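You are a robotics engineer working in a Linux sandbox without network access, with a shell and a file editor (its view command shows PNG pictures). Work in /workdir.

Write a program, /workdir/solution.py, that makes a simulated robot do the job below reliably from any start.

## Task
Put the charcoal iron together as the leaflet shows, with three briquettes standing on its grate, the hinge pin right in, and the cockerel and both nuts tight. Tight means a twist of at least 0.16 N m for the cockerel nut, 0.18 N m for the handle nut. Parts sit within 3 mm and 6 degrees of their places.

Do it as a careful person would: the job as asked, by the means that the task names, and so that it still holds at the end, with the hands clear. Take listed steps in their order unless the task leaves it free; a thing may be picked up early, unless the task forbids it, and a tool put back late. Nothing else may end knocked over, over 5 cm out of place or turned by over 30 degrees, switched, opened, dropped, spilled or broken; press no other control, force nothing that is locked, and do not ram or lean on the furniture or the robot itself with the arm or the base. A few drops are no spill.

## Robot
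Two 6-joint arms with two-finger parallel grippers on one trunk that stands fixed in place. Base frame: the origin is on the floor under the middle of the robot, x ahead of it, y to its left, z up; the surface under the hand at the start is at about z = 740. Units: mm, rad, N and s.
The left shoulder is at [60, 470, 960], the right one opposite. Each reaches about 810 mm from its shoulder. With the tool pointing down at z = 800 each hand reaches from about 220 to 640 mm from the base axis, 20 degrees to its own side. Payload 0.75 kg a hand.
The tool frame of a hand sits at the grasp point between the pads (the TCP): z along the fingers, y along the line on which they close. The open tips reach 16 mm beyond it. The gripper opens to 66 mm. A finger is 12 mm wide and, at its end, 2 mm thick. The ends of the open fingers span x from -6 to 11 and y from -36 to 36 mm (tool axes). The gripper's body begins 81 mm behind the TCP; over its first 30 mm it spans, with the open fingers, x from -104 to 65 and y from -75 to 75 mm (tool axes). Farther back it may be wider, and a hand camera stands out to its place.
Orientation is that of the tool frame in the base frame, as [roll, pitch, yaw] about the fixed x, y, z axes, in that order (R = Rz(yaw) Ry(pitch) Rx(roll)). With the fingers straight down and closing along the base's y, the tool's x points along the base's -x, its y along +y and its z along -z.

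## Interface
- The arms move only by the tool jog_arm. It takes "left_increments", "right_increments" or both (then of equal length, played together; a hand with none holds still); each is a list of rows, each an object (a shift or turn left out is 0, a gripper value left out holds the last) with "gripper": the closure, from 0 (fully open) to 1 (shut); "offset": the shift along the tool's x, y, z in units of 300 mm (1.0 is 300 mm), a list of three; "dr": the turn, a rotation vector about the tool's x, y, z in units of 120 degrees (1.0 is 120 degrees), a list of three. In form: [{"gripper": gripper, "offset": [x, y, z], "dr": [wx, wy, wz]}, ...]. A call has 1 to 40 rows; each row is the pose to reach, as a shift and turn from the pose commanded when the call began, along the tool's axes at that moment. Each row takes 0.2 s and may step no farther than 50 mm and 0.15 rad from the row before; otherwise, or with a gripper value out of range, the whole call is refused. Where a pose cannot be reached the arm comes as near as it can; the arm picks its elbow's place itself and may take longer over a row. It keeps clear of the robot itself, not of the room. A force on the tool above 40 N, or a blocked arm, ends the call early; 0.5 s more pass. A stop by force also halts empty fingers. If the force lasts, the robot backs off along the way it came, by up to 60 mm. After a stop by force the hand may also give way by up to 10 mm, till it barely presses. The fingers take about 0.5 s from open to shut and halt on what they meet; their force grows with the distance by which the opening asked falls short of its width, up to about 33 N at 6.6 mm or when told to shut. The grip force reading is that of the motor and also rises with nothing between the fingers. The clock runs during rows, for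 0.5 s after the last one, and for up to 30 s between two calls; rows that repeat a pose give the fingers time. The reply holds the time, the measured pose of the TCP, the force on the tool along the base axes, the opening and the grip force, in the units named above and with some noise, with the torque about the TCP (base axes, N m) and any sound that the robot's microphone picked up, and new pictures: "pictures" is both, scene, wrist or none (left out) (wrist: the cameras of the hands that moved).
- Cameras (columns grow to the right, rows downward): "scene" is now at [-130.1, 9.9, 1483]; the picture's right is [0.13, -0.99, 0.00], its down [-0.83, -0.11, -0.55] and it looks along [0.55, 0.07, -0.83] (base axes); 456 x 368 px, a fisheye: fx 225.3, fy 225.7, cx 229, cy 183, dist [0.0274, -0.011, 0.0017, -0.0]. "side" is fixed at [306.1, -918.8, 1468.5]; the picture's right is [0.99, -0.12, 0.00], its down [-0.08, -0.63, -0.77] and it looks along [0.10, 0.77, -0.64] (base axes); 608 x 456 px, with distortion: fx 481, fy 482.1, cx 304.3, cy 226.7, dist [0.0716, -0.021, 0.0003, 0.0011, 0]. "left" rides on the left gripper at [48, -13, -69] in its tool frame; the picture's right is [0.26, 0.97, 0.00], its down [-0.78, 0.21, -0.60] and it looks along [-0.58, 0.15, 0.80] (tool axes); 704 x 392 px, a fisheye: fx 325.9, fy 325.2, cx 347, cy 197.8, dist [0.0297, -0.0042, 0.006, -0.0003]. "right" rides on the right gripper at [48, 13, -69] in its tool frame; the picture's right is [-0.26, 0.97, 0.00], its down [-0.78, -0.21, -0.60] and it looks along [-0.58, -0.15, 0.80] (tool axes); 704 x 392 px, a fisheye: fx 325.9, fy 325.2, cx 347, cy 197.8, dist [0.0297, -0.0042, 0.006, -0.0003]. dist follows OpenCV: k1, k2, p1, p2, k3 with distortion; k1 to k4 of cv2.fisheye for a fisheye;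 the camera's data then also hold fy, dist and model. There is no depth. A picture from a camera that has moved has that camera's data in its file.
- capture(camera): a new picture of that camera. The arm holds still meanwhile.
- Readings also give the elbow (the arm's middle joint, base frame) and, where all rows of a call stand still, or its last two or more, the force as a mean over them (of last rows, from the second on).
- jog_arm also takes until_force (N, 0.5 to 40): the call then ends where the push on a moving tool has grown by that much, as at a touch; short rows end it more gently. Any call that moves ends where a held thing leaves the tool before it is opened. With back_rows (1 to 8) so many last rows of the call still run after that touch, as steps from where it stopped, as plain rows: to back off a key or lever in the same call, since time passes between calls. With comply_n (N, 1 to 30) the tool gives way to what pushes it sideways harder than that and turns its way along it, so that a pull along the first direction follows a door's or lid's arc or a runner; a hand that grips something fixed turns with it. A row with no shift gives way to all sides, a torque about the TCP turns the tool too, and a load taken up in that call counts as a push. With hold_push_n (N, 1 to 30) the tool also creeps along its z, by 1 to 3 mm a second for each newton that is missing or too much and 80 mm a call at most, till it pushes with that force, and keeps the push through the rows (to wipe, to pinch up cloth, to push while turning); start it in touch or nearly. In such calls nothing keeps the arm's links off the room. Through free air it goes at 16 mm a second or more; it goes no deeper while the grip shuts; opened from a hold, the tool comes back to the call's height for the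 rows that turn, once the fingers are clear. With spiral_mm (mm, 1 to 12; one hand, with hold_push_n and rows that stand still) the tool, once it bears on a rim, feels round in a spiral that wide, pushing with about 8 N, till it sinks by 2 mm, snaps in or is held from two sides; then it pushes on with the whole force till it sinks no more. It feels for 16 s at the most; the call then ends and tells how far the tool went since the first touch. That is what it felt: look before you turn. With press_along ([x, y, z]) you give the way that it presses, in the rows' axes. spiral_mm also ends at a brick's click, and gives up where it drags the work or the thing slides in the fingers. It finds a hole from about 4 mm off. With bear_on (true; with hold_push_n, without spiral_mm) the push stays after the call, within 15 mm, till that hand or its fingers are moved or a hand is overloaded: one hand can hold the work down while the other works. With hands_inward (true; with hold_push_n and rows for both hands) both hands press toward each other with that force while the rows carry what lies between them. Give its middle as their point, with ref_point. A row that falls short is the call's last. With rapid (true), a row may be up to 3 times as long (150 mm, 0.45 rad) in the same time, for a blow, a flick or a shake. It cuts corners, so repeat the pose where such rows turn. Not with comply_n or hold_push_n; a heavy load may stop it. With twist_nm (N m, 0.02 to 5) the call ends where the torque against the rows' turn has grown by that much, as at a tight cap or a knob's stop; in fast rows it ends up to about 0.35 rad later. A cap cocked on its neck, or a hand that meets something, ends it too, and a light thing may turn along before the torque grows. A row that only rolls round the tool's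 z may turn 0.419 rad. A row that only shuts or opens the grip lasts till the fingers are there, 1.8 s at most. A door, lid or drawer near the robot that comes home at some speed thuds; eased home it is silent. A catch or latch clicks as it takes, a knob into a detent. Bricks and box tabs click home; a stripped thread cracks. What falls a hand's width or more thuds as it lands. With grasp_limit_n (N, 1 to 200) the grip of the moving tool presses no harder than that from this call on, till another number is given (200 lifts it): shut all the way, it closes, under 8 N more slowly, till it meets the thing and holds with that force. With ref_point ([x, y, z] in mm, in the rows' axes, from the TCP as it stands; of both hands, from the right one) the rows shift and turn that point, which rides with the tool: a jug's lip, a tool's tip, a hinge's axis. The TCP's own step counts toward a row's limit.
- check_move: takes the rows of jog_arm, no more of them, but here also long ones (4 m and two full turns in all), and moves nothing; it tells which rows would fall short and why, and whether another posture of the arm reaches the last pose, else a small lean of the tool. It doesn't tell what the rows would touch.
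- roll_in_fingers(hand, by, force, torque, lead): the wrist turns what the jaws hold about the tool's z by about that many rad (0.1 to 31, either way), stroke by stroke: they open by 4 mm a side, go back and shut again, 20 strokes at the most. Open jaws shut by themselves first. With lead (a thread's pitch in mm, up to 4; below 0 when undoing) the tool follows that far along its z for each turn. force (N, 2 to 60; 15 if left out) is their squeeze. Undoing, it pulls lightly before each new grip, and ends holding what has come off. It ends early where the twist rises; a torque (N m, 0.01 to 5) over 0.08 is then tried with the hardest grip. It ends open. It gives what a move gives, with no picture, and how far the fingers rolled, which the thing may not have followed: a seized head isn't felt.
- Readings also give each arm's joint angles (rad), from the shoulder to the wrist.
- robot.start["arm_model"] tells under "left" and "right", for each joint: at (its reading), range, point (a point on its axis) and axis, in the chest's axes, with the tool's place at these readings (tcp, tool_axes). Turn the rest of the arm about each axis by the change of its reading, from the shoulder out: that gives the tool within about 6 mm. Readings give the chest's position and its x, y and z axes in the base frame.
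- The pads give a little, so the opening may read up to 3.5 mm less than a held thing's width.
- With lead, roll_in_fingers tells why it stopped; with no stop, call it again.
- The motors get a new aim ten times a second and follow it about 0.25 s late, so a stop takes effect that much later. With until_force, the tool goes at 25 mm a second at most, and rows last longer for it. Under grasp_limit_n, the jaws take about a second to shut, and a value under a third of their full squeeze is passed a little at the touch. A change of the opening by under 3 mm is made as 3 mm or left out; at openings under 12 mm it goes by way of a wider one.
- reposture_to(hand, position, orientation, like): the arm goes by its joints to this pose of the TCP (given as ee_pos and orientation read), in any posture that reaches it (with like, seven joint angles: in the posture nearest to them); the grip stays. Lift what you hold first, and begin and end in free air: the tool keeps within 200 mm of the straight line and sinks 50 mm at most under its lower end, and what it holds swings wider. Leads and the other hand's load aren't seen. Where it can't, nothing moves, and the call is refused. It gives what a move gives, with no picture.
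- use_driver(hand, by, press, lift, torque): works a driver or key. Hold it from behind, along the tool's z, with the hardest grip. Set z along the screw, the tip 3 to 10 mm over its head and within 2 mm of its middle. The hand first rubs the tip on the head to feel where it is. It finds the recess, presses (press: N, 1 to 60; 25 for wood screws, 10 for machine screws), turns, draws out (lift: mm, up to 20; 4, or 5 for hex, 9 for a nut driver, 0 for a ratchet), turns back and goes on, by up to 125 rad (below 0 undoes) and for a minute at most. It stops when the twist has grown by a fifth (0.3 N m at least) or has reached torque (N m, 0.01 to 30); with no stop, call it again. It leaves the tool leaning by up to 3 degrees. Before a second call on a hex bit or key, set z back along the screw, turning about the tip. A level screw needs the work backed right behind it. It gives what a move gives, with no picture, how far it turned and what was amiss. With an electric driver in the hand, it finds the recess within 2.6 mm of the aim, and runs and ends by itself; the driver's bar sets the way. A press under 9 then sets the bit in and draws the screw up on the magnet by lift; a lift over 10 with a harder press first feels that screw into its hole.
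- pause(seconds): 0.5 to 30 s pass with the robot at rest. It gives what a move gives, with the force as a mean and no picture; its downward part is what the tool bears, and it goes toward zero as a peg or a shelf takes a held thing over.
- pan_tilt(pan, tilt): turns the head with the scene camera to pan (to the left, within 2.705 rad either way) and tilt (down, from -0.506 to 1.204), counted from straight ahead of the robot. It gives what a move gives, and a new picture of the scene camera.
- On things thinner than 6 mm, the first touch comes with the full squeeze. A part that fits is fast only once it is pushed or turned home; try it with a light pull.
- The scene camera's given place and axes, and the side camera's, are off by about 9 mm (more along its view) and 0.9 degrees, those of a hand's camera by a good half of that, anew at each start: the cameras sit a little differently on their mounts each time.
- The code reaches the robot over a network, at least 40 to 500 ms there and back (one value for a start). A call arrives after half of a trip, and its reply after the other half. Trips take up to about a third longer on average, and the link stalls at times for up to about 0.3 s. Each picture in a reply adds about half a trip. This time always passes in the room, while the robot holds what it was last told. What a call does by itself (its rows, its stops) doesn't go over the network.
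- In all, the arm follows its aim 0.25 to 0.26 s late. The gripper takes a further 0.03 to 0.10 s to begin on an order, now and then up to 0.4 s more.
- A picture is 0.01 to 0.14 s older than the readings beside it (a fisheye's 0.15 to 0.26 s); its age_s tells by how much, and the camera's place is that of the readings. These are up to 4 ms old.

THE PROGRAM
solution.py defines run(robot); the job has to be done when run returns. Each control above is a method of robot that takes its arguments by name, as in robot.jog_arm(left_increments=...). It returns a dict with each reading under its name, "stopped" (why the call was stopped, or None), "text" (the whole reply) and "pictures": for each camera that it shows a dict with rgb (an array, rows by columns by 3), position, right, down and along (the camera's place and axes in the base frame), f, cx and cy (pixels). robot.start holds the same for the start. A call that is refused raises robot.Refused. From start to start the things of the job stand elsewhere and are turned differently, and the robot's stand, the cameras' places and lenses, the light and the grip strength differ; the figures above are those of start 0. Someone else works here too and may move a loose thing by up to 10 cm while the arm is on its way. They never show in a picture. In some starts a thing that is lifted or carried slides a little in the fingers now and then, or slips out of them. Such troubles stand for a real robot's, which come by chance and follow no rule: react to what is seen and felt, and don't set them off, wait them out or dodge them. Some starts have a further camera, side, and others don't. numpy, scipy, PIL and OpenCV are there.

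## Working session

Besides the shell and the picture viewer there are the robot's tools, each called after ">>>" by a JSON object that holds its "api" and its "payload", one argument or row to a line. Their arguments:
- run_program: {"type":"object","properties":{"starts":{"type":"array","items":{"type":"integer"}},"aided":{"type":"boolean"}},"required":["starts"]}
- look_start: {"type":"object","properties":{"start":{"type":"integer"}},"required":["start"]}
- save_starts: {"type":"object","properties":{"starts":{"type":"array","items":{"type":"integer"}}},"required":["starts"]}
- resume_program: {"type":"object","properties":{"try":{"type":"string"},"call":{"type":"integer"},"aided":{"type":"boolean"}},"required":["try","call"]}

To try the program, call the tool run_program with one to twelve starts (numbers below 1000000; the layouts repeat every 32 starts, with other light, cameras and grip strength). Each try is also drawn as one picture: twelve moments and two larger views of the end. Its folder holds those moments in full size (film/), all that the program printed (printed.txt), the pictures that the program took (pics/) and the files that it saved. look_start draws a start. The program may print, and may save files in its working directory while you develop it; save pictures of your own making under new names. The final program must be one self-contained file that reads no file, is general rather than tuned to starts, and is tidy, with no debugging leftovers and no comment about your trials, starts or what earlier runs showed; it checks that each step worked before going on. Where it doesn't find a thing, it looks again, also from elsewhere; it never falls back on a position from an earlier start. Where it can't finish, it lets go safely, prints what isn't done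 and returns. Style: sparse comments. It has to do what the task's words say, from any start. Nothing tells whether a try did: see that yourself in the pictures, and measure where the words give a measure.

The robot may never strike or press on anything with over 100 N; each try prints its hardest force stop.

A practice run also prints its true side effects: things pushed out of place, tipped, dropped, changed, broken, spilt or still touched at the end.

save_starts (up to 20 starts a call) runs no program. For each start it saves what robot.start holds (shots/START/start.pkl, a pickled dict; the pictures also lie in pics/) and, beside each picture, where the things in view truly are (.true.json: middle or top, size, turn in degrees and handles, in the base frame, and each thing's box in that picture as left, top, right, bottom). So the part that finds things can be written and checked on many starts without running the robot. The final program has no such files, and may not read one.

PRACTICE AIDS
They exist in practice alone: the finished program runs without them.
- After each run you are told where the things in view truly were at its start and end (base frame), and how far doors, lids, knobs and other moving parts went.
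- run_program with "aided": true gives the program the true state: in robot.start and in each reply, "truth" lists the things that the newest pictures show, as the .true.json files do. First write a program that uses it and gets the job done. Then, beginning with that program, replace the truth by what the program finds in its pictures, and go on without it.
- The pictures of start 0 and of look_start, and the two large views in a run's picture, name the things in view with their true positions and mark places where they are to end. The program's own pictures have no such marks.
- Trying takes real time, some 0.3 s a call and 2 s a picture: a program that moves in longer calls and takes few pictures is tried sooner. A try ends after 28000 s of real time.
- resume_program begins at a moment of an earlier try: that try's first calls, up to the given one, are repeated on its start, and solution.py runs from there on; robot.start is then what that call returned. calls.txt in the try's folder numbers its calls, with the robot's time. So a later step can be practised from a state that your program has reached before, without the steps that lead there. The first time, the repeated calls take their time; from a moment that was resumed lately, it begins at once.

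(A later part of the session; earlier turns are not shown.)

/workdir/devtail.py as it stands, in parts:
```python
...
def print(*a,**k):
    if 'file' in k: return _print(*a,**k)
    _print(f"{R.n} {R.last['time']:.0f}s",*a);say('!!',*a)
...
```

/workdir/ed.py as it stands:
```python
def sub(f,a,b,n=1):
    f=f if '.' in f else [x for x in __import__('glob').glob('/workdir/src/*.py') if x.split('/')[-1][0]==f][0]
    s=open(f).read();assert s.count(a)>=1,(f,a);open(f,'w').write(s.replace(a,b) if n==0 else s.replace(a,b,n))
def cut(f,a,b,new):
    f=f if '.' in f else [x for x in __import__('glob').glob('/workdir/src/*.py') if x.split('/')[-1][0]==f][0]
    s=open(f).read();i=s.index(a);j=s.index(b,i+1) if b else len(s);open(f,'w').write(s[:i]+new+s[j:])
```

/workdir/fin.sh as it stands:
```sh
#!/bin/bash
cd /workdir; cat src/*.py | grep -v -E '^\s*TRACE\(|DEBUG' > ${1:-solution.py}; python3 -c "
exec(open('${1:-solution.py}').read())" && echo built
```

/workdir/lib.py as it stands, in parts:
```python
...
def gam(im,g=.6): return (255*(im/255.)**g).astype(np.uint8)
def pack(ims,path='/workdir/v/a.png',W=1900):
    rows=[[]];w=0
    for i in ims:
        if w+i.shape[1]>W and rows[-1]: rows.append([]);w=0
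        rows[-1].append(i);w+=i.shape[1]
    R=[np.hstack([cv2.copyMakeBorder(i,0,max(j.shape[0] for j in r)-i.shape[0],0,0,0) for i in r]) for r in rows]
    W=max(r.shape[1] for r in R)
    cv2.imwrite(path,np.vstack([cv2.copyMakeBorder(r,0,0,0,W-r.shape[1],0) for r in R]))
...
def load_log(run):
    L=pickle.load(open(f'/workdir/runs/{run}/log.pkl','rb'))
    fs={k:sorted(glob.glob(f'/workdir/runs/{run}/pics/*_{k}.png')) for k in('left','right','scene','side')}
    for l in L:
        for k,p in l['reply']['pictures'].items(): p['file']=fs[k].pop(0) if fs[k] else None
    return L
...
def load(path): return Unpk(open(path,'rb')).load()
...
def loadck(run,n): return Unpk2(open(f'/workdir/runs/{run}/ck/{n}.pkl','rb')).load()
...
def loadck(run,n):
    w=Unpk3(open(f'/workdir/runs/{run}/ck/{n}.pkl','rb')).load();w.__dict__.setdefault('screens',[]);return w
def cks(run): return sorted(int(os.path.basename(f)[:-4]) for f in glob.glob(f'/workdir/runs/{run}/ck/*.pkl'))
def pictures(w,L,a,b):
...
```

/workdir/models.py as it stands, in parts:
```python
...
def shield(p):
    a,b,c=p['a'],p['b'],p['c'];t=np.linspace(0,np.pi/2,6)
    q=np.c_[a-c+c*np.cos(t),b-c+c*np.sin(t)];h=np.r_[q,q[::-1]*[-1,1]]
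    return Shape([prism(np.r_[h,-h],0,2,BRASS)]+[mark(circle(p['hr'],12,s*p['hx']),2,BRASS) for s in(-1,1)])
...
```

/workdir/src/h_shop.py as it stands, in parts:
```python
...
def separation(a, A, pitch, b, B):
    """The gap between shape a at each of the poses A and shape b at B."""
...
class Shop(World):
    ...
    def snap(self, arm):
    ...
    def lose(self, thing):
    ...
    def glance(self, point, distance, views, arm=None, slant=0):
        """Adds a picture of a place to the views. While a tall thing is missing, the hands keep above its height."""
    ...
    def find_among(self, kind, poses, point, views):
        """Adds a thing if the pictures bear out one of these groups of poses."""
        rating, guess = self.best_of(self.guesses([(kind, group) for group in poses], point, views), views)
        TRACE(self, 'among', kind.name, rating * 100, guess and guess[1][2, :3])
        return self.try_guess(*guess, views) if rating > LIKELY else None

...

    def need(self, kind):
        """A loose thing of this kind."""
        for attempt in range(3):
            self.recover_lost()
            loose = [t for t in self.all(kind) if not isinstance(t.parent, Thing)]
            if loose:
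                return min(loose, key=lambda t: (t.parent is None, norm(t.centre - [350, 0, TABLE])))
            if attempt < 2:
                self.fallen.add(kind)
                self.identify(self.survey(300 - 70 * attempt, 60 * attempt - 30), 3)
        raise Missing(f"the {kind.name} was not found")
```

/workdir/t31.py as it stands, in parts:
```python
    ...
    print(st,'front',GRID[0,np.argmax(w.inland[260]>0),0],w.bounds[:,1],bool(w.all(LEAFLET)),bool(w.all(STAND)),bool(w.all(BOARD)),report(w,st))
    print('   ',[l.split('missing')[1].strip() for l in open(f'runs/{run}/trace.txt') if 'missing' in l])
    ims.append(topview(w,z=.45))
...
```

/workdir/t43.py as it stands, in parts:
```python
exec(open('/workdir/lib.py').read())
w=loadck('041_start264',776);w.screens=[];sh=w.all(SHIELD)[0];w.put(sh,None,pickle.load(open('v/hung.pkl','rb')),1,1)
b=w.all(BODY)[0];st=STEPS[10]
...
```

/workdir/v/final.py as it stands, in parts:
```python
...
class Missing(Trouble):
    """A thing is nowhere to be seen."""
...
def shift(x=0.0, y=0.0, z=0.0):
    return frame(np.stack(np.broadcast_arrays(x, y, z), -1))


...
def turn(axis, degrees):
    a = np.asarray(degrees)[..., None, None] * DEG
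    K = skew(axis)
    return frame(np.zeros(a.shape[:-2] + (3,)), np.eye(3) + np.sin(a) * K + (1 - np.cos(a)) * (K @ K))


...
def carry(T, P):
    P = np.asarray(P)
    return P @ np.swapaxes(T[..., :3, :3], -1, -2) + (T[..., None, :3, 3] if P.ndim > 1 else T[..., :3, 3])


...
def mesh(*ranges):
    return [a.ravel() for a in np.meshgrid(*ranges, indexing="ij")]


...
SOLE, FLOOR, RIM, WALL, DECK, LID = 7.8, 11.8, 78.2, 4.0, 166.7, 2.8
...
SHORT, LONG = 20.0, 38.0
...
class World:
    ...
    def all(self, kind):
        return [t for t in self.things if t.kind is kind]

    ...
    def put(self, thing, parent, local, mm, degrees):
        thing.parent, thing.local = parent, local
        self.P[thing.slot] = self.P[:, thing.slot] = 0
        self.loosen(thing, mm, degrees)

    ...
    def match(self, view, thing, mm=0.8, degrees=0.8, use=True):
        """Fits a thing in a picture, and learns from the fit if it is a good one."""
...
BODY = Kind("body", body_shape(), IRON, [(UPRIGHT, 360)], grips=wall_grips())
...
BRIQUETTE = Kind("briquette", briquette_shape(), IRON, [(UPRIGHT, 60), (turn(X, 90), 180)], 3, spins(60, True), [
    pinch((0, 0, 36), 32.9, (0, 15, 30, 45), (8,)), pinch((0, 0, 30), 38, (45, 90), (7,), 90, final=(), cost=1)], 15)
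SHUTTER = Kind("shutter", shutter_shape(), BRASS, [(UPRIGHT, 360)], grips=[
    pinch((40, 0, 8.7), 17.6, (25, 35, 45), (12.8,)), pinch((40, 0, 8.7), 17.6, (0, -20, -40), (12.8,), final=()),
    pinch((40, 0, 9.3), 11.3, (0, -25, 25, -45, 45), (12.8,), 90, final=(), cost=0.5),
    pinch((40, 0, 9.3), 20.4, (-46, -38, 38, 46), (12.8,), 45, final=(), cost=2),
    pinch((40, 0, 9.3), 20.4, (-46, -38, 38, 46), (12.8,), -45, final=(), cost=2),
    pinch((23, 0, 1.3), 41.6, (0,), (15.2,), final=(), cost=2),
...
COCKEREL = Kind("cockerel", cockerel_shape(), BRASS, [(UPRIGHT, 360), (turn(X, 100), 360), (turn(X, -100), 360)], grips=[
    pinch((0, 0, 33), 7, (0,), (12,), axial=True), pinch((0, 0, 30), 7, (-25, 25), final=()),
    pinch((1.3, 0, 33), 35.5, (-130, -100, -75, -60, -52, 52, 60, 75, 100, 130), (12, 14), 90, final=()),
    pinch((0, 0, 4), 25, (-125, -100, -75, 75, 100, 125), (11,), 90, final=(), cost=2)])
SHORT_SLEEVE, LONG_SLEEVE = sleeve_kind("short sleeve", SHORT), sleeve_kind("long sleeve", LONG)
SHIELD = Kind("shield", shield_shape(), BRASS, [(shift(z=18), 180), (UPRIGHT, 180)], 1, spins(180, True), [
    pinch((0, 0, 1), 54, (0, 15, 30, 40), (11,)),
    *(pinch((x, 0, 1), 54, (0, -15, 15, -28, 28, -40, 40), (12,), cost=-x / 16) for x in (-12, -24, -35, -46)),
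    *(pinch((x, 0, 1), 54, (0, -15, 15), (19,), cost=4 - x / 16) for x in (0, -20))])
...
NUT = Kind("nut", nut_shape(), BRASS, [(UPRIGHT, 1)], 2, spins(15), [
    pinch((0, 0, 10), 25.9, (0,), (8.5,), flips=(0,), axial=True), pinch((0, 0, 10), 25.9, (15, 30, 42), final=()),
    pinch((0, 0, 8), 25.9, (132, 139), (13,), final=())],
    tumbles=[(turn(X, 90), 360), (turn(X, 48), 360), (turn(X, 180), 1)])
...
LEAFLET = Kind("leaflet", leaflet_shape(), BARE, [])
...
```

```bash
cd /workdir; awk '$1>=890' runs/034_start200/trace.txt | cut -c1-140 | head -24; ls runs/034_start200
```

```text
890 2408s pulled r gap24.3 F[ -7.  -9. -14.] False 8.8 4.7
894 2423s !! Trying again: the nut did not catch on its thread
894 2423s == CK 15 cpu230
894 2423s plan nut[408. -41. 929.] r1@[408. -41.] r1@[409. -40.]
895 2425s !! Trying again: the right arm was halted: stopped in row 4 (right hand): the held thing left the tool; the commanded pose is now 
895 2425s lost nut[409. -39. 947.]
896 2427s == CK 15 cpu230
898 2433s identify missing ['nut']
899 2440s identify missing ['nut']
903 2460s identify missing ['nut']
903 2460s among nut 0.0 None
905 2471s identify missing ['nut']
905 2471s among nut 0.0 None
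907 2482s identify missing ['nut']
907 2482s among nut 0.0 None
910 2499s identify missing ['nut']
910 2499s among nut 0.0 None
928 2575s identify missing ['nut']
950 2674s identify missing ['nut']
950 2674s !! Trying again: the nut was not found
950 2674s == CK 15 cpu248
968 2754s identify missing ['nut']
990 2852s identify missing ['nut']
990 2852s !! Trying again: the nut was not found
calls.txt
ck
dbg
film
film.png
log.pkl
pics
printed.txt
solution.py
trace.txt
```

```bash
cd /workdir; python3 - <<'E'
exec(open('/workdir/lib.py').read())
L=load_log('034_start200');ims=[]
for l in L:
    if 896<l['n']<=907:
        for k,p in l['reply']['pictures'].items(): ims.append(gam(cv2.imread(p['file']),.7)[::-1,::-1])
pack(ims[:4],W=1420)
E
```

```text
(no output)
```

View /workdir/v/a.png

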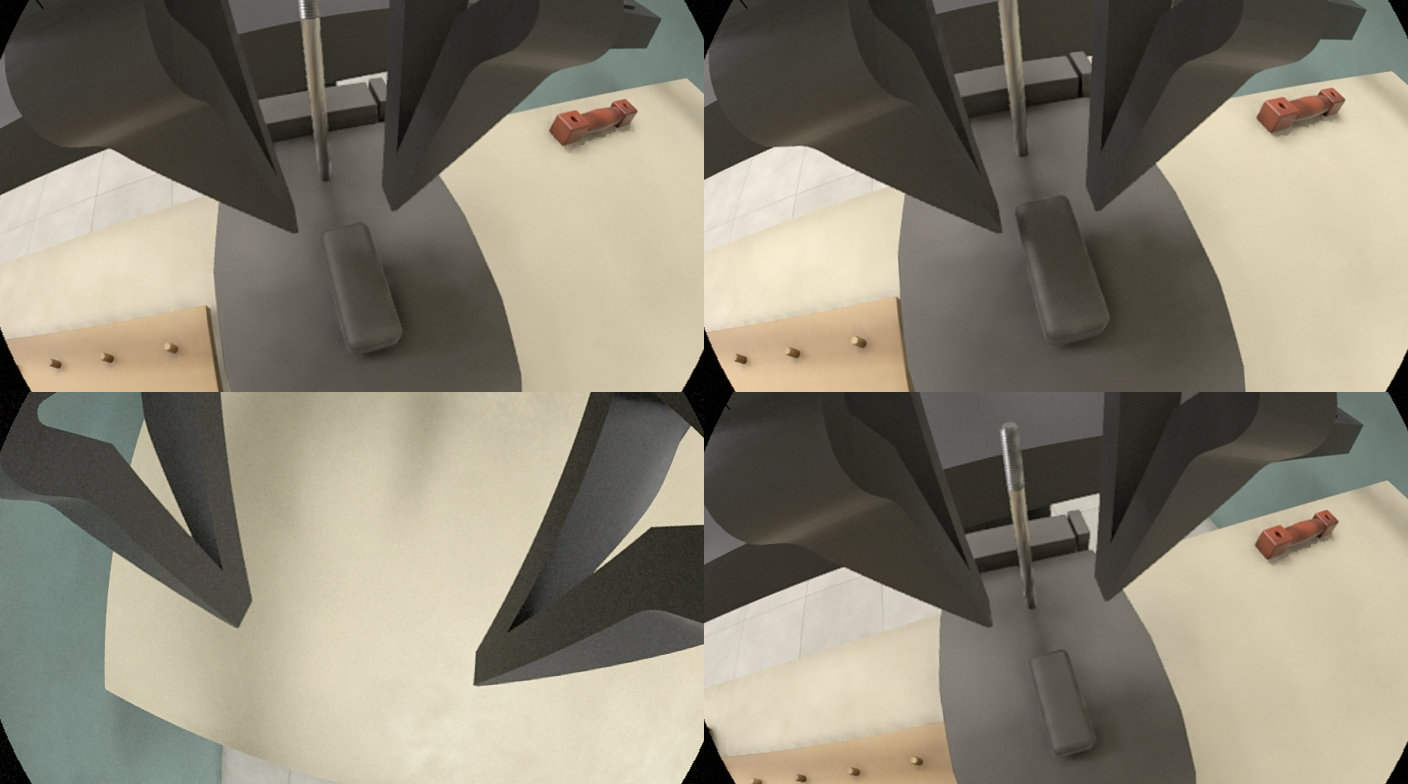

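```bash
cd /workdir; python3 - <<'E'
from ed import *
sub('h','''    def need(self, kind):''','''    def ledges(self, kind, body):
        """For each way in which a small thing may lie, its poses on the iron's floor, grate, lid and shield."""
        heights = FLOOR, FLOOR + 9.5, RIM + LID, RIM + LID + SHORT + 2
        places = body.pose @ shift(*mesh(range(15, 200, 22), (-24, 0, 24), heights))
        for rest, period in kind.rests + kind.tumbles:
            T = (places[:, None] @ turn(Z, np.arange(0, period, 30)) @ rest).reshape(-1, 4, 4)
            gap = np.min([separation(kind.shape, T, 7, t.shape, t.pose) for t in self.things], 0)
            yield T[abs(gap) < 2.5]

    def search_iron(self, kind):
        """Looks for a small thing that may have fallen into the iron or onto it."""
        for body in self.all(BODY) if kind.shape.radius < 40 else ():
            point, views = carry(body.pose, [95, 0, RIM]), []
            for _ in range(3):
                self.glance(point, 280, views, slant=15)
            for view, thing in product(views, self.things):
                if thing.root is body:
                    self.match(view, thing)
            if views:
                return self.find_among(kind, list(self.ledges(kind, body)), point, views)

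    def need(self, kind):''')
sub('h','''        raise Missing(f"the {kind.name} was not found")''','''        thing = self.search_iron(kind)
        if thing is None:
            raise Missing(f"the {kind.name} was not found")
        return thing''')
E
cat > t46.py <<'E'
exec(open('/workdir/lib.py').read())
def TRACE(w,what,*a):
    if what=='among': print(what,a)
run='041_start264';L=load_log(run);w=loadck(run,776);w.screens=[]
sh=w.all(SHIELD)[0];w.put(sh,None,pickle.load(open('v/hung.pkl','rb')),1,1);V=[]
for n,arm in pictures(w,L,778,782):
    v=w.snap(arm);V.append(v)
    for t in w.things:
        if t.kind is not LEAFLET: w.match(v,t)
V=V[1:];b=w.all(BODY)[0];w.fallen|={NUT,LONG_SLEEVE,SHORT_SLEEVE,COCKEREL}
w.glance=lambda p,d,views,**k:views.append(V[len(views)])
for k in (NUT,LONG_SLEEVE):
    t0=time.time();print([len(g) for g in w.ledges(k,b)],w.search_iron(k),time.time()-t0)
c=w.all(COCKEREL)[0];print(c.centre,COCKEREL.shape.radius,SHUTTER.shape.radius)
tr=open(f'runs/{run}/trace.txt').read().split('\n')
n=[int(l.split()[0]) for l in tr if '== CK 4' in l][0];n2=[int(l.split()[0]) for l in tr if '== CK 5' in l][0]
ck=[c for c in cks(run) if c<n2][-1];w=loadck(run,ck);V=[]
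for n,arm in pictures(w,L,ck-1,n2): V.append(w.snap(arm))
t=w.pending.thing;print(t.kind.name,t.centre,len(V));w.lose(t);V=V*3
w.glance=lambda p,d,views,**k:views.append(copy.copy(V[len(views)]))
t0=time.time();t=w.search_iron(BRIQUETTE);print(t and t.centre,time.time()-t0)
E
OMP_NUM_THREADS=1 python3 t46.py
```

```text
among ('nut', np.float64(18.37297769063498), array([0.  , 0.74, 0.67]))
[38, 426, 412, 44] None 6.393178462982178
among ('long sleeve', np.float64(27.265327099051), array([-0.,  1.,  0.]))
[55, 170] None 2.3709638118743896
[451.29 -65.97 848.56] 31.011006110734296 31.6338821518953
briquette [349.4  124.69 783.22] 2
among ('briquette', 0.0, None)
None 2.1952292919158936
```

```bash
cd /workdir; export OMP_NUM_THREADS=1; (FUZZ=1 SLIP=0.03 timeout 170 python3 dry.py 27 1 v > d0.txt 2>&1 &  FUZZ=1 SLIP=0.03 timeout 170 python3 dry.py 3 5 > d1.txt 2>&1; wait); head -n1 d0.txt | cut -c1-200; tail -c 330 d0.txt; cut -c1-250 d1.txt; cp -r src src_v14; ./fin.sh; grep -c "" solution.py; grep -n -E "TRACE|DEBUG|pickle|open\(" solution.py
```

```text
27 OK sim1620 calls675 cpu102 {'put shutter': 1, 'put briquette': 2, 'put handle': 1, 'drag': 3, 'put short sleeve': 2, 'put long sleeve': 2, 'watch': 1, 'slip': 3, 'put cockerel': 3, 'put nut': 3} [(
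andl:l0 l0 | nut:r0 r0 | nut:r0 r0 | nut:r30 r30 l30 l30 l0 l0 | nut:r30 r30 l30 l30 l0 l0 | nut:l30 l30 l0 l0 | nut:l30 l30 l0 l0 | nut:l0 l0 | !!SLIP nut [425. 179. 751.] [0.  0.7 0.7] | nut:NONE | !!no way was found to bring the nut to its seat | nut:NONE | lost | nut:l12 l42 l0 l0 | nut:l12 l42 l0 l0 | nut:l0 l0 | nut:l0 l0
   LIMIT left -0.03 cockerel
   LIMIT left -0.03 nut
3 OK sim1299 calls546 cpu78 {'put handle': 1, 'put long sleeve': 2, 'drag': 3, 'put shutter': 1, 'slip': 1, 'watch': 1, 'put cockerel': 2, 'put short sleeve': 1, 'put nut': 1} [('hin', 200, 50)]
built
2763
```

>>> {"api": "run_program", "payload": {
  "starts": [320,321,322,323,324,325,326,327,328,329]
}}

```text
start 320: the program ran to its end; ended at 2091 s after 854 calls; force stops 0; side effects: none; picture: runs/042_start320/film.png
truly, at the start (base frame, mm): charcoal iron body middle [509.0, -21.0, 787.0], turned -89.0 degrees; air shutter middle [730.0, -362.0, 746.0], turned -52.0 degrees; fire grate middle [405.0, 208.0, 768.0], turned -88.0 degrees; charcoal briquette middle [565.0, 272.0, 762.0], turned -112.0 degrees; charcoal briquette middle [718.0, 280.0, 762.0], turned 152.0 degrees; charcoal briquette middle [505.0, 194.0, 762.0], turned -104.0 degrees; iron lid middle [281.0, 122.0, 792.0], turned 88.0 degrees; hinge pin middle [447.0, -385.0, 756.0], turned -88.0 degrees; heat shield middle [555.0, -268.0, 759.0], turned -74.0 degrees; wooden handle middle [336.0, -100.0, 752.0], turned 0.0 degrees; short sleeve middle [385.0, -268.0, 758.0], turned 129.0 degrees; long sleeve middle [275.0, -373.0, 759.0], turned -145.0 degrees; short sleeve middle [263.0, -45.0, 750.0], turned 0.0 degrees; long sleeve middle [395.0, -39.0, 759.0], turned 83.0 degrees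; cockerel nut middle [261.0, -194.0, 749.0], turned 0.0 degrees; handle nut middle [498.0, -507.0, 747.0], turned 132.0 degrees
truly, at the end (base frame, mm): charcoal iron body middle [389.0, -98.0, 787.0], turned 3.0 degrees; air shutter middle [283.0, -104.0, 779.0], turned 3.0 degrees; fire grate middle [374.0, -100.0, 780.0], turned 4.0 degrees; charcoal briquette middle [373.0, -99.0, 783.0], turned 123.0 degrees; charcoal briquette middle [326.0, -101.0, 783.0], turned -177.0 degrees; charcoal briquette middle [419.0, -97.0, 783.0], turned -57.0 degrees; iron lid middle [390.0, -99.0, 870.0], turned 3.0 degrees; hinge pin middle [278.0, -111.0, 825.0], turned 3.0 degrees; heat shield middle [374.0, -99.0, 842.0], turned -177.0 degrees; wooden handle middle [375.0, -99.0, 893.0], turned 3.0 degrees; long sleeve middle [431.0, -97.0, 862.0], turned 98.0 degrees; short sleeve middle [430.0, -97.0, 831.0], turned -42.0 degrees; long sleeve middle [320.0, -102.0, 862.0], turned -170.0 degrees; cockerel nut middle [478.0, -93.0, 848.0], turned 164.0 degrees; handle nut middle [430.0, -97.0, 912.0], turned -63.0 degrees; handle nut middle [320.0, -103.0, 912.0], turned -41.0 degrees
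Trying again: the handle seems to have moved
Trying again: the handle is not where it was
The iron is put together.

start 321: the program ran to its end; ended at 2735 s after 997 calls; force stops 0; side effects: none; picture: runs/042_start321/film.png
truly, at the start (base frame, mm): charcoal iron body middle [499.0, 74.0, 787.0], turned 87.0 degrees; air shutter middle [546.0, -100.0, 746.0], turned -170.0 degrees; fire grate middle [478.0, 315.0, 768.0], turned -79.0 degrees; charcoal briquette middle [708.0, 392.0, 762.0], turned 78.0 degrees; charcoal briquette middle [611.0, 335.0, 762.0], turned -27.0 degrees; charcoal briquette middle [629.0, 267.0, 762.0], turned -24.0 degrees; iron lid middle [337.0, 234.0, 792.0], turned -89.0 degrees; hinge pin middle [445.0, -376.0, 756.0], turned -88.0 degrees; heat shield middle [563.0, -293.0, 759.0], turned -101.0 degrees; wooden handle middle [337.0, -48.0, 752.0], turned -140.0 degrees; short sleeve middle [488.0, -102.0, 750.0], turned 144.0 degrees; long sleeve middle [281.0, -149.0, 759.0], turned 130.0 degrees; short sleeve middle [287.0, -404.0, 750.0], turned 143.0 degrees; long sleeve middle [379.0, -246.0, 767.0], turned -101.0 degrees; cockerel nut middle [289.0, -256.0, 749.0], turned 35.0 degrees; handle nut middle [407.0, -484.0, 747.0], turned 113.0 degrees
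truly, at the end (base frame, mm): charcoal iron body middle [355.0, -89.0, 787.0], turned -160.0 degrees; air shutter middle [455.0, -53.0, 779.0], turned -160.0 degrees; fire grate middle [368.0, -83.0, 780.0], turned -161.0 degrees; charcoal briquette middle [411.0, -65.0, 783.0], turned 81.0 degrees; charcoal briquette middle [368.0, -81.0, 783.0], turned -40.0 degrees; charcoal briquette middle [325.0, -98.0, 783.0], turned -41.0 degrees; iron lid middle [355.0, -88.0, 870.0], turned -160.0 degrees; hinge pin middle [457.0, -43.0, 825.0], turned -160.0 degrees; heat shield middle [563.0, -293.0, 759.0], turned -101.0 degrees; wooden handle middle [368.0, -537.0, 752.0], turned -29.0 degrees; short sleeve middle [420.0, -65.0, 831.0], turned 116.0 degrees; long sleeve middle [488.0, -476.0, 759.0], turned 70.0 degrees; short sleeve middle [317.0, -101.0, 831.0], turned -169.0 degrees; long sleeve middle [379.0, -246.0, 767.0], turned -101.0 degrees; cockerel nut middle [270.0, -119.0, 848.0], turned 173.0 degrees; handle nut middle [407.0, -484.0, 747.0], turned 113.0 degrees
Trying again: the short sleeve is not where it was
Trying again: the short sleeve has fallen off
Trying again: no way was found to bring the short sleeve to its seat
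Trying again: no way was found to bring the short sleeve to its seat
Trying again: no way was found to bring the short sleeve to its seat
Trying again: no way was found to bring the short sleeve to its seat
Trying again: no way was found to bring the short sleeve to its seat
Trying again: no way was found to bring the short sleeve to its seat
Trying again: no way was found to bring the short sleeve to its seat
Trying again: no way was found to bring the short sleeve to its seat
Trying again: no way was found to bring the short sleeve to its seat
Trying again: no way was found to bring the short sleeve to its seat
Not done: short sleeve, shield, long sleeve, long sleeve, handle, nut, nut

start 322: the program ran to its end; ended at 2337 s after 814 calls; force stops 0; side effects: none; picture: runs/042_start322/film.png
truly, at the start (base frame, mm): charcoal iron body middle [581.0, 36.0, 787.0], turned -94.0 degrees; air shutter middle [636.0, -179.0, 746.0], turned -141.0 degrees; fire grate middle [516.0, 346.0, 768.0], turned -91.0 degrees; charcoal briquette middle [616.0, 406.0, 762.0], turned 49.0 degrees; charcoal briquette middle [704.0, 298.0, 762.0], turned 111.0 degrees; charcoal briquette middle [634.0, 246.0, 762.0], turned -69.0 degrees; iron lid middle [337.0, 276.0, 792.0], turned -86.0 degrees; hinge pin middle [431.0, -370.0, 756.0], turned -90.0 degrees; heat shield middle [532.0, -285.0, 759.0], turned -90.0 degrees; wooden handle middle [380.0, -42.0, 752.0], turned 166.0 degrees; short sleeve middle [360.0, -134.0, 750.0], turned -131.0 degrees; long sleeve middle [487.0, 10.0, 759.0], turned -136.0 degrees; short sleeve middle [469.0, -316.0, 758.0], turned -159.0 degrees; long sleeve middle [628.0, -375.0, 759.0], turned 137.0 degrees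; cockerel nut middle [282.0, -377.0, 749.0], turned -43.0 degrees; handle nut middle [537.0, -403.0, 747.0], turned -168.0 degrees
truly, at the end (base frame, mm): charcoal iron body middle [319.0, -38.0, 787.0], turned 97.0 degrees; air shutter middle [333.0, -144.0, 779.0], turned 97.0 degrees; fire grate middle [322.0, -53.0, 780.0], turned 97.0 degrees; charcoal briquette middle [330.0, -101.0, 783.0], turned -22.0 degrees; charcoal briquette middle [322.0, -55.0, 783.0], turned 37.0 degrees; charcoal briquette middle [316.0, -7.0, 783.0], turned -143.0 degrees; iron lid middle [320.0, -38.0, 870.0], turned 97.0 degrees; hinge pin middle [340.0, -149.0, 825.0], turned 97.0 degrees; heat shield middle [321.0, -53.0, 842.0], turned -83.0 degrees; wooden handle middle [322.0, -52.0, 893.0], turned -83.0 degrees; short sleeve middle [328.0, -106.0, 831.0], turned 16.0 degrees; long sleeve middle [329.0, -107.0, 862.0], turned 32.0 degrees; short sleeve middle [315.0, 3.0, 831.0], turned 136.0 degrees; long sleeve middle [315.0, 3.0, 862.0], turned -137.0 degrees; cockerel nut middle [307.0, 51.0, 848.0], turned -175.0 degrees; handle nut middle [329.0, -107.0, 912.0], turned -15.0 degrees
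Trying again: the handle seems to have moved
Trying again: the handle is not where it was
The iron is put together.

start 323: the program ran to its end; ended at 2149 s after 889 calls; force stops 0; side effects: none; picture: runs/042_start323/film.png
truly, at the start (base frame, mm): charcoal iron body middle [507.0, 108.0, 787.0], turned -100.0 degrees; air shutter middle [397.0, -450.0, 746.0], turned 53.0 degrees; fire grate middle [485.0, 343.0, 768.0], turned -81.0 degrees; charcoal briquette middle [554.0, 530.0, 762.0], turned -149.0 degrees; charcoal briquette middle [600.0, 455.0, 762.0], turned 72.0 degrees; charcoal briquette middle [586.0, 313.0, 762.0], turned 23.0 degrees; iron lid middle [319.0, 356.0, 792.0], turned -96.0 degrees; hinge pin middle [435.0, -299.0, 756.0], turned -86.0 degrees; heat shield middle [558.0, -241.0, 759.0], turned -107.0 degrees; wooden handle middle [318.0, 101.0, 752.0], turned 129.0 degrees; short sleeve middle [630.0, -66.0, 750.0], turned 56.0 degrees; long sleeve middle [323.0, -58.0, 759.0], turned -31.0 degrees; short sleeve middle [515.0, -438.0, 750.0], turned -128.0 degrees; long sleeve middle [384.0, -7.0, 759.0], turned 173.0 degrees; cockerel nut middle [304.0, -244.0, 752.0], turned 138.0 degrees; handle nut middle [537.0, -357.0, 747.0], turned 173.0 degrees
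truly, at the end (base frame, mm): charcoal iron body middle [342.0, 25.0, 787.0], turned 82.0 degrees; air shutter middle [327.0, -80.0, 779.0], turned 82.0 degrees; fire grate middle [341.0, 11.0, 780.0], turned 81.0 degrees; charcoal briquette middle [332.0, -36.0, 783.0], turned 81.0 degrees; charcoal briquette middle [340.0, 9.0, 783.0], turned 22.0 degrees; charcoal briquette middle [346.0, 56.0, 783.0], turned 82.0 degrees; iron lid middle [342.0, 26.0, 870.0], turned 82.0 degrees; hinge pin middle [333.0, -87.0, 825.0], turned 82.0 degrees; heat shield middle [339.0, 12.0, 842.0], turned -98.0 degrees; wooden handle middle [340.0, 11.0, 893.0], turned 82.0 degrees; short sleeve middle [333.0, -43.0, 831.0], turned 164.0 degrees; long sleeve middle [347.0, 65.0, 862.0], turned 44.0 degrees; short sleeve middle [348.0, 66.0, 831.0], turned -166.0 degrees; long sleeve middle [332.0, -42.0, 862.0], turned 76.0 degrees; cockerel nut middle [355.0, 115.0, 848.0], turned 59.0 degrees; handle nut middle [332.0, -43.0, 912.0], turned -30.0 degrees
Trying again: the handle seems to have moved
Trying again: the handle is not where it was
Trying again: the right arm was halted: stopped in row 8 (right hand): the held thing left the tool; the commanded pose is now the measured one
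The iron is put together.

start 324: the program ran to its end; ended at 2211 s after 707 calls; force stops 0; side effects: none; picture: runs/042_start324/film.png
truly, at the start (base frame, mm): charcoal iron body middle [534.0, -17.0, 787.0], turned -96.0 degrees; air shutter middle [644.0, -148.0, 746.0], turned 7.0 degrees; fire grate middle [491.0, 240.0, 768.0], turned -79.0 degrees; charcoal briquette middle [696.0, 431.0, 762.0], turned -39.0 degrees; charcoal briquette middle [680.0, 247.0, 762.0], turned -165.0 degrees; charcoal briquette middle [602.0, 148.0, 762.0], turned 131.0 degrees; iron lid middle [318.0, 256.0, 792.0], turned -87.0 degrees; hinge pin middle [431.0, -370.0, 756.0], turned -90.0 degrees; heat shield middle [557.0, -322.0, 759.0], turned -86.0 degrees; wooden handle middle [370.0, 49.0, 752.0], turned -153.0 degrees; short sleeve middle [430.0, -40.0, 750.0], turned 123.0 degrees; long sleeve middle [403.0, -413.0, 767.0], turned -160.0 degrees; short sleeve middle [454.0, -448.0, 750.0], turned 7.0 degrees; long sleeve middle [353.0, -500.0, 759.0], turned 29.0 degrees; cockerel nut middle [350.0, -242.0, 757.0], turned -70.0 degrees; handle nut middle [447.0, -504.0, 747.0], turned -77.0 degrees
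truly, at the end (base frame, mm): charcoal iron body middle [395.0, -72.0, 787.0], turned -18.0 degrees; air shutter middle [294.0, -39.0, 779.0], turned -18.0 degrees; fire grate middle [383.0, -69.0, 780.0], turned -18.0 degrees; charcoal briquette middle [337.0, -54.0, 783.0], turned 103.0 degrees; charcoal briquette middle [381.0, -66.0, 783.0], turned -17.0 degrees; iron lid middle [396.0, -73.0, 870.0], turned -18.0 degrees; hinge pin middle [431.0, -370.0, 756.0], turned -90.0 degrees; heat shield middle [557.0, -322.0, 759.0], turned -86.0 degrees; wooden handle middle [494.0, 417.0, 752.0], turned 180.0 degrees; short sleeve middle [281.0, -302.0, 750.0], turned -86.0 degrees; long sleeve middle [403.0, -414.0, 767.0], turned -160.0 degrees; short sleeve middle [454.0, -448.0, 750.0], turned 7.0 degrees; long sleeve middle [353.0, -500.0, 759.0], turned 29.0 degrees; cockerel nut middle [350.0, -243.0, 757.0], turned -70.0 degrees; handle nut middle [447.0, -504.0, 747.0], turned -77.0 degrees; handle nut middle [556.0, -445.0, 747.0], turned -48.0 degrees
Trying again: no way was found to bring the hinge pin to its seat
Trying again: no way was found to bring the hinge pin to its seat
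Trying again: no way was found to bring the hinge pin to its seat
Trying again: no way was found to bring the hinge pin to its seat
Trying again: no way was found to bring the hinge pin to its seat
Trying again: no way was found to bring the hinge pin to its seat
Trying again: no way was found to bring the hinge pin to its seat
Trying again: no way was found to bring the hinge pin to its seat
Trying again: no way was found to bring the hinge pin to its seat
Trying again: no way was found to bring the hinge pin to its seat
Trying again: no way was found to bring the hinge pin to its seat
Trying again: no way was found to bring the hinge pin to its seat
Not done: hinge pin, cockerel, short sleeve, short sleeve, shield, long sleeve, long sleeve, handle, nut, nut

start 325: the program ran to its end; ended at 1534 s after 568 calls; force stops 0; side effects: none; picture: runs/042_start325/film.png
truly, at the start (base frame, mm): charcoal iron body middle [527.0, 16.0, 787.0], turned -166.0 degrees; air shutter middle [287.0, -104.0, 746.0], turned 33.0 degrees; fire grate middle [473.0, 260.0, 768.0], turned -113.0 degrees; charcoal briquette middle [694.0, 492.0, 762.0], turned -138.0 degrees; charcoal briquette middle [710.0, 332.0, 762.0], turned 82.0 degrees; charcoal briquette middle [649.0, 216.0, 762.0], turned 92.0 degrees; iron lid middle [310.0, 339.0, 792.0], turned -90.0 degrees; hinge pin middle [431.0, -320.0, 756.0], turned -90.0 degrees; heat shield middle [585.0, -223.0, 759.0], turned -122.0 degrees; wooden handle middle [329.0, 69.0, 752.0], turned -69.0 degrees; short sleeve middle [445.0, -424.0, 750.0], turned 128.0 degrees; long sleeve middle [510.0, -97.0, 759.0], turned -96.0 degrees; short sleeve middle [266.0, -262.0, 750.0], turned -10.0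 degrees; long sleeve middle [408.0, -411.0, 759.0], turned 56.0 degrees; cockerel nut middle [392.0, -134.0, 752.0], turned -23.0 degrees; handle nut middle [608.0, -347.0, 747.0], turned -132.0 degrees
truly, at the end (base frame, mm): charcoal iron body middle [324.0, 16.0, 787.0], turned 90.0 degrees; air shutter middle [324.0, -90.0, 779.0], turned 90.0 degrees; fire grate middle [324.0, 1.0, 780.0], turned 89.0 degrees; charcoal briquette middle [323.0, -48.0, 783.0], turned -150.0 degrees; charcoal briquette middle [323.0, 0.0, 783.0], turned 90.0 degrees; charcoal briquette middle [325.0, 47.0, 783.0], turned -30.0 degrees; iron lid middle [323.0, 17.0, 870.0], turned 90.0 degrees; hinge pin middle [329.0, -95.0, 825.0], turned 90.0 degrees; heat shield middle [551.0, -177.0, 750.0], turned -124.0 degrees; wooden handle middle [501.0, 420.0, 752.0], turned -1.0 degrees; short sleeve middle [322.0, -53.0, 831.0], turned -173.0 degrees; long sleeve middle [510.0, -97.0, 759.0], turned -96.0 degrees; short sleeve middle [323.0, 58.0, 831.0], turned -158.0 degrees; long sleeve middle [408.0, -411.0, 759.0], turned 56.0 degrees; cockerel nut middle [325.0, 107.0, 848.0], turned 63.0 degrees; handle nut middle [608.0, -347.0, 747.0], turned -132.0 degrees
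Trying again: the briquette seems to have moved
Trying again: the briquette is not where it was
Trying again: the short sleeve has turned in the fingers
Trying again: the right arm was halted: stopped in row 7 (right hand): the held thing left the tool; the commanded pose is now the measured one
Trying again: the shield was not gripped well
Trying again: the shield was not gripped well
Trying again: no way was found to bring the shield to its seat
Trying again: the shield is out of reach
Trying again: the shield is out of reach
Trying again: the shield is out of reach
Trying again: the shield is out of reach
Trying again: the shield is out of reach
Trying again: the shield is out of reach
Trying again: the shield is out of reach
Trying again: the shield is out of reach
Not done: shield, long sleeve, long sleeve, handle, nut, nut

start 326: the program ran to its end; ended at 2051 s after 834 calls; force stops 0; side effects: none; picture: runs/042_start326/film.png
truly, at the start (base frame, mm): charcoal iron body middle [539.0, 22.0, 787.0], turned -136.0 degrees; air shutter middle [466.0, -464.0, 746.0], turned -46.0 degrees; fire grate middle [536.0, 350.0, 768.0], turned -78.0 degrees; charcoal briquette middle [723.0, 388.0, 762.0], turned 15.0 degrees; charcoal briquette middle [691.0, 259.0, 762.0], turned -97.0 degrees; charcoal briquette middle [584.0, 216.0, 762.0], turned 47.0 degrees; iron lid middle [388.0, 314.0, 792.0], turned -94.0 degrees; hinge pin middle [481.0, -320.0, 756.0], turned -90.0 degrees; heat shield middle [653.0, -240.0, 759.0], turned -91.0 degrees; wooden handle middle [355.0, 83.0, 752.0], turned -112.0 degrees; short sleeve middle [579.0, -163.0, 750.0], turned -154.0 degrees; long sleeve middle [356.0, -115.0, 759.0], turned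 -25.0 degrees; short sleeve middle [579.0, -240.0, 750.0], turned 153.0 degrees; long sleeve middle [786.0, -345.0, 759.0], turned 141.0 degrees; cockerel nut middle [433.0, -199.0, 757.0], turned 46.0 degrees; handle nut middle [627.0, -479.0, 747.0], turned 13.0 degrees
truly, at the end (base frame, mm): charcoal iron body middle [346.0, 15.0, 787.0], turned 87.0 degrees; air shutter middle [341.0, -91.0, 779.0], turned 87.0 degrees; fire grate middle [346.0, 0.0, 780.0], turned 87.0 degrees; charcoal briquette middle [343.0, -49.0, 783.0], turned -93.0 degrees; charcoal briquette middle [345.0, 0.0, 783.0], turned -94.0 degrees; charcoal briquette middle [348.0, 46.0, 783.0], turned -93.0 degrees; iron lid middle [345.0, 15.0, 870.0], turned 87.0 degrees; hinge pin middle [346.0, -97.0, 825.0], turned 88.0 degrees; heat shield middle [344.0, 1.0, 842.0], turned -93.0 degrees; wooden handle middle [346.0, 0.0, 893.0], turned -93.0 degrees; short sleeve middle [342.0, -55.0, 831.0], turned 100.0 degrees; long sleeve middle [342.0, -54.0, 862.0], turned -24.0 degrees; short sleeve middle [347.0, 56.0, 831.0], turned 151.0 degrees; long sleeve middle [347.0, 56.0, 862.0], turned 136.0 degrees; cockerel nut middle [351.0, 105.0, 848.0], turned 54.0 degrees; handle nut middle [348.0, 55.0, 912.0], turned -97.0 degrees
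Trying again: no way was found to bring the shield to its seat
Trying again: there is no room to grip the shield
The iron is put together.

start 327: the program ran to its end; ended at 1230 s after 441 calls; force stops 0; side effects: none; picture: runs/042_start327/film.png
truly, at the start (base frame, mm): charcoal iron body middle [482.0, 10.0, 787.0], turned 83.0 degrees; air shutter middle [648.0, -487.0, 746.0], turned 175.0 degrees; fire grate middle [432.0, 318.0, 768.0], turned -96.0 degrees; charcoal briquette middle [679.0, 353.0, 762.0], turned 157.0 degrees; charcoal briquette middle [540.0, 177.0, 762.0], turned -125.0 degrees; charcoal briquette middle [559.0, 295.0, 762.0], turned 96.0 degrees; iron lid middle [298.0, 313.0, 792.0], turned 87.0 degrees; hinge pin middle [431.0, -370.0, 756.0], turned -90.0 degrees; heat shield middle [589.0, -263.0, 759.0], turned -103.0 degrees; wooden handle middle [328.0, 75.0, 752.0], turned -105.0 degrees; short sleeve middle [270.0, -261.0, 750.0], turned -134.0 degrees; long sleeve middle [501.0, -306.0, 759.0], turned 168.0 degrees; short sleeve middle [268.0, -25.0, 750.0], turned 163.0 degrees; long sleeve middle [265.0, -149.0, 759.0], turned 111.0 degrees; cockerel nut middle [283.0, -424.0, 749.0], turned 7.0 degrees; handle nut middle [467.0, -462.0, 747.0], turned -74.0 degrees
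truly, at the end (base frame, mm): charcoal iron body middle [306.0, -42.0, 787.0], turned 106.0 degrees; air shutter middle [336.0, -144.0, 779.0], turned 106.0 degrees; fire grate middle [310.0, -55.0, 780.0], turned 106.0 degrees; charcoal briquette middle [324.0, -104.0, 783.0], turned 166.0 degrees; charcoal briquette middle [297.0, -11.0, 783.0], turned -134.0 degrees; charcoal briquette middle [310.0, -57.0, 783.0], turned 46.0 degrees; iron lid middle [306.0, -41.0, 870.0], turned 106.0 degrees; hinge pin middle [431.0, -370.0, 756.0], turned -90.0 degrees; heat shield middle [589.0, -263.0, 759.0], turned -103.0 degrees; wooden handle middle [491.0, 481.0, 752.0], turned 0.0 degrees; short sleeve middle [270.0, -261.0, 750.0], turned -134.0 degrees; long sleeve middle [501.0, -306.0, 759.0], turned 168.0 degrees; short sleeve middle [522.0, -179.0, 750.0], turned -153.0 degrees; long sleeve middle [282.0, -298.0, 759.0], turned -23.0 degrees; cockerel nut middle [283.0, -424.0, 749.0], turned 7.0 degrees; handle nut middle [467.0, -462.0, 747.0], turned -74.0 degrees
Trying again: no way was found to bring the hinge pin to its seat
Trying again: no way was found to bring the hinge pin to its seat
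Trying again: no way was found to bring the hinge pin to its seat
Trying again: no way was found to bring the hinge pin to its seat
Trying again: no way was found to bring the hinge pin to its seat
Trying again: no way was found to bring the hinge pin to its seat
Trying again: no way was found to bring the hinge pin to its seat
Trying again: no way was found to bring the hinge pin to its seat
Trying again: no way was found to bring the hinge pin to its seat
Trying again: no way was found to bring the hinge pin to its seat
Trying again: no way was found to bring the hinge pin to its seat
Trying again: no way was found to bring the hinge pin to its seat
Not done: hinge pin, cockerel, short sleeve, short sleeve, shield, long sleeve, long sleeve, handle, nut, nut

start 328: the program ran to its end; ended at 2393 s after 959 calls; force stops 0; side effects: none; picture: runs/042_start328/film.png
truly, at the start (base frame, mm): charcoal iron body middle [390.0, 232.0, 787.0], turned -172.0 degrees; air shutter middle [441.0, 6.0, 746.0], turned -108.0 degrees; fire grate middle [488.0, 420.0, 768.0], turned -85.0 degrees; charcoal briquette middle [736.0, 471.0, 762.0], turned 67.0 degrees; charcoal briquette middle [611.0, 368.0, 762.0], turned 91.0 degrees; charcoal briquette middle [584.0, 171.0, 762.0], turned -69.0 degrees; iron lid middle [353.0, 467.0, 792.0], turned 90.0 degrees; hinge pin middle [441.0, -303.0, 756.0], turned -93.0 degrees; heat shield middle [565.0, -160.0, 759.0], turned -85.0 degrees; wooden handle middle [322.0, -3.0, 752.0], turned 95.0 degrees; short sleeve middle [484.0, -67.0, 750.0], turned 33.0 degrees; long sleeve middle [519.0, -14.0, 759.0], turned 86.0 degrees; short sleeve middle [504.0, -201.0, 747.0], turned -87.0 degrees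; long sleeve middle [447.0, -237.0, 767.0], turned -87.0 degrees; cockerel nut middle [311.0, -366.0, 753.0], turned -50.0 degrees; handle nut middle [489.0, -411.0, 747.0], turned -161.0 degrees
truly, at the end (base frame, mm): charcoal iron body middle [385.0, -38.0, 787.0], turned -21.0 degrees; air shutter middle [285.0, 0.0, 779.0], turned -21.0 degrees; fire grate middle [373.0, -35.0, 780.0], turned -21.0 degrees; charcoal briquette middle [326.0, -17.0, 783.0], turned 100.0 degrees; charcoal briquette middle [371.0, -34.0, 783.0], turned 39.0 degrees; charcoal briquette middle [417.0, -51.0, 783.0], turned 159.0 degrees; iron lid middle [385.0, -39.0, 870.0], turned -21.0 degrees; hinge pin middle [278.0, -4.0, 825.0], turned -21.0 degrees; heat shield middle [372.0, -34.0, 842.0], turned 159.0 degrees; wooden handle middle [371.0, -33.0, 893.0], turned -21.0 degrees; short sleeve middle [423.0, -54.0, 831.0], turned -180.0 degrees; long sleeve middle [423.0, -53.0, 862.0], turned 120.0 degrees; short sleeve middle [320.0, -15.0, 831.0], turned -164.0 degrees; long sleeve middle [320.0, -15.0, 862.0], turned -59.0 degrees; cockerel nut middle [468.0, -70.0, 848.0], turned 168.0 degrees; handle nut middle [320.0, -14.0, 912.0], turned -2.0 degrees
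Trying again: the fingers did not get round the long sleeve
The iron is put together.

start 329: the program ran to its end; ended at 1846 s after 671 calls; force stops 0; side effects: none; picture: runs/042_start329/film.png
truly, at the start (base frame, mm): charcoal iron body middle [566.0, 26.0, 787.0], turned -89.0 degrees; air shutter middle [593.0, -155.0, 746.0], turned 103.0 degrees; fire grate middle [455.0, 353.0, 768.0], turned 77.0 degrees; charcoal briquette middle [637.0, 401.0, 762.0], turned 79.0 degrees; charcoal briquette middle [489.0, 201.0, 762.0], turned 81.0 degrees; charcoal briquette middle [684.0, 269.0, 762.0], turned -155.0 degrees; iron lid middle [303.0, 261.0, 792.0], turned -93.0 degrees; hinge pin middle [448.0, -352.0, 756.0], turned -83.0 degrees; heat shield middle [560.0, -290.0, 759.0], turned -90.0 degrees; wooden handle middle [376.0, -2.0, 752.0], turned 156.0 degrees; short sleeve middle [541.0, -397.0, 750.0], turned 24.0 degrees; long sleeve middle [335.0, -116.0, 759.0], turned 116.0 degrees; short sleeve middle [341.0, -70.0, 750.0], turned -5.0 degrees; long sleeve middle [430.0, -125.0, 759.0], turned 61.0 degrees; cockerel nut middle [366.0, -534.0, 749.0], turned -88.0 degrees; handle nut middle [296.0, -475.0, 747.0], turned 0.0 degrees
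truly, at the end (base frame, mm): charcoal iron body middle [346.0, -43.0, 787.0], turned 59.0 degrees; air shutter middle [291.0, -134.0, 779.0], turned 59.0 degrees; fire grate middle [340.0, -55.0, 780.0], turned 59.0 degrees; charcoal briquette middle [314.0, -99.0, 783.0], turned -121.0 degrees; charcoal briquette middle [363.0, -18.0, 783.0], turned -62.0 degrees; charcoal briquette middle [338.0, -56.0, 783.0], turned 179.0 degrees; iron lid middle [345.0, -42.0, 870.0], turned 59.0 degrees; hinge pin middle [448.0, -354.0, 756.0], turned -83.0 degrees; heat shield middle [560.0, -290.0, 759.0], turned -90.0 degrees; wooden handle middle [277.0, 299.0, 752.0], turned -90.0 degrees; short sleeve middle [541.0, -397.0, 750.0], turned 24.0 degrees; long sleeve middle [516.0, -180.0, 759.0], turned 98.0 degrees; short sleeve middle [277.0, -270.0, 750.0], turned 66.0 degrees; long sleeve middle [456.0, -480.0, 759.0], turned 77.0 degrees; cockerel nut middle [366.0, -534.0, 749.0], turned -88.0 degrees; handle nut middle [296.0, -475.0, 747.0], turned 0.0 degrees
Trying again: no way was found to bring the hinge pin to its seat
Trying again: no way was found to bring the hinge pin to its seat
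Trying again: no way was found to bring the hinge pin to its seat
Trying again: no way was found to bring the body within reach
Trying again: no way was found to bring the hinge pin to its seat
Trying again: no way was found to bring the hinge pin to its seat
Trying again: no way was found to bring the hinge pin to its seat
Trying again: no way was found to bring the hinge pin to its seat
Trying again: no way was found to bring the hinge pin to its seat
Trying again: no way was found to bring the hinge pin to its seat
Trying again: no way was found to bring the hinge pin to its seat
Trying again: no way was found to bring the hinge pin to its seat
Not done: hinge pin, cockerel, short sleeve, short sleeve, shield, long sleeve, long sleeve, handle, nut, nut
```

```bash
cd /workdir; ls runs/042_start327 ; ls runs/042_start327/pics | wc -l; ls runs/042_start327/pics | tail -4; head -c 600 runs/042_start327/calls.txt; echo; tail -n 3 runs/042_start327/calls.txt | cut -c1-300; f=$(ls runs/042_start327/pics/*.json | tail -1); cat $f | head -c 900; for s in 320 321 322 323 324 325 326 327 328 329; do stat -c "%y %n" runs/042_start$s/film.png; done; diff -r src_v13 src_v14 | grep -c .
```

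```text
calls.txt
film
film.png
pics
printed.txt
solution.py
348
490_right.json
490_right.png
491_right.json
491_right.png
1 0.8 s reposture_to
2 4.8 s jog_arm
3 5.6 s reposture_to
4 9.4 s jog_arm
5 14.7 s jog_arm
6 16.1 s jog_arm
7 20.9 s jog_arm
8 24.5 s jog_arm
9 27.9 s jog_arm
10 31.8 s jog_arm
11 35.0 s jog_arm
12 40.1 s jog_arm
13 45.1 s jog_arm
14 46.7 s jog_arm
15 49.5 s jog_arm
16 54.8 s jog_arm
17 56.2 s jog_arm
18 61.0 s jog_arm
19 64.7 s jog_arm
20 70.1 s jog_arm
21 71.7 s jog_arm
22 75.0 s jog_arm
23 78.3 s jog_arm
24 113.3 s jog_arm
25 118.4 s jog_arm
26 119.4 s jog_arm
27 124.4 s jog_arm
28 126.4 s jog_arm
29 128.6 s jog_arm
30 130.3 s jog_arm
31 132.0 s jog_arm
32 133.2 s jog_arm
33 134.2 s jog_arm
439 1221.5 s jog_arm
440 1226.9 s jog_arm
441 1230.1 s jog_arm
{"position": [488.5, -212.8, 919.1], "right": [0.7426, -0.6685, 0.0396], "down": [-0.6616, -0.7233, 0.1979], "along": [-0.1037, -0.1732, -0.9794], "f": 325.9, "cx": 347.0, "cy": 197.8, "fy": 325.2, "dist": [0.0297, -0.0042, 0.006, -0.0003], "model": "fisheye", "age_s": 0.188}1970-01-01 00:00:00.000000000 +0000 runs/042_start320/film.png
1970-01-01 00:00:00.000000000 +0000 runs/042_start321/film.png
1970-01-01 00:00:00.000000000 +0000 runs/042_start322/film.png
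1970-01-01 00:00:00.000000000 +0000 runs/042_start323/film.png
1970-01-01 00:00:00.000000000 +0000 runs/042_start324/film.png
1970-01-01 00:00:00.000000000 +0000 runs/042_start325/film.png
1970-01-01 00:00:00.000000000 +0000 runs/042_start326/film.png
1970-01-01 00:00:00.000000000 +0000 runs/042_start327/film.png
1970-01-01 00:00:00.000000000 +0000 runs/042_start328/film.png
1970-01-01 00:00:00.000000000 +0000 runs/042_start329/film.png
195
```

```bash
cd /workdir; python3 - <<'E'
import glob,cv2,numpy as np,os
def gam(im,g=.7): return (255*(im/255.)**g).astype(np.uint8)
rows=[]
for s in (324,327,329):
    fs=sorted([f for f in glob.glob(f'runs/042_start{s}/pics/*.png') if 'left' in f or 'right' in f],key=lambda f:int(os.path.basename(f).split('_')[0]))
    print(s,[os.path.basename(f) for f in fs[-3:]],len(fs))
    rows.append(np.hstack([cv2.resize(gam(cv2.imread(f))[::-1,::-1],None,fx=.9,fy=.9) for f in (fs[-3],fs[-2],fs[-1])]))
cv2.imwrite('v/a.png',np.vstack(rows))
E
```

```text
324 ['766_right.png', '767_right.png', '768_right.png'] 271
327 ['488_right.png', '490_right.png', '491_right.png'] 172
329 ['727_right.png', '729_right.png', '730_right.png'] 246
```

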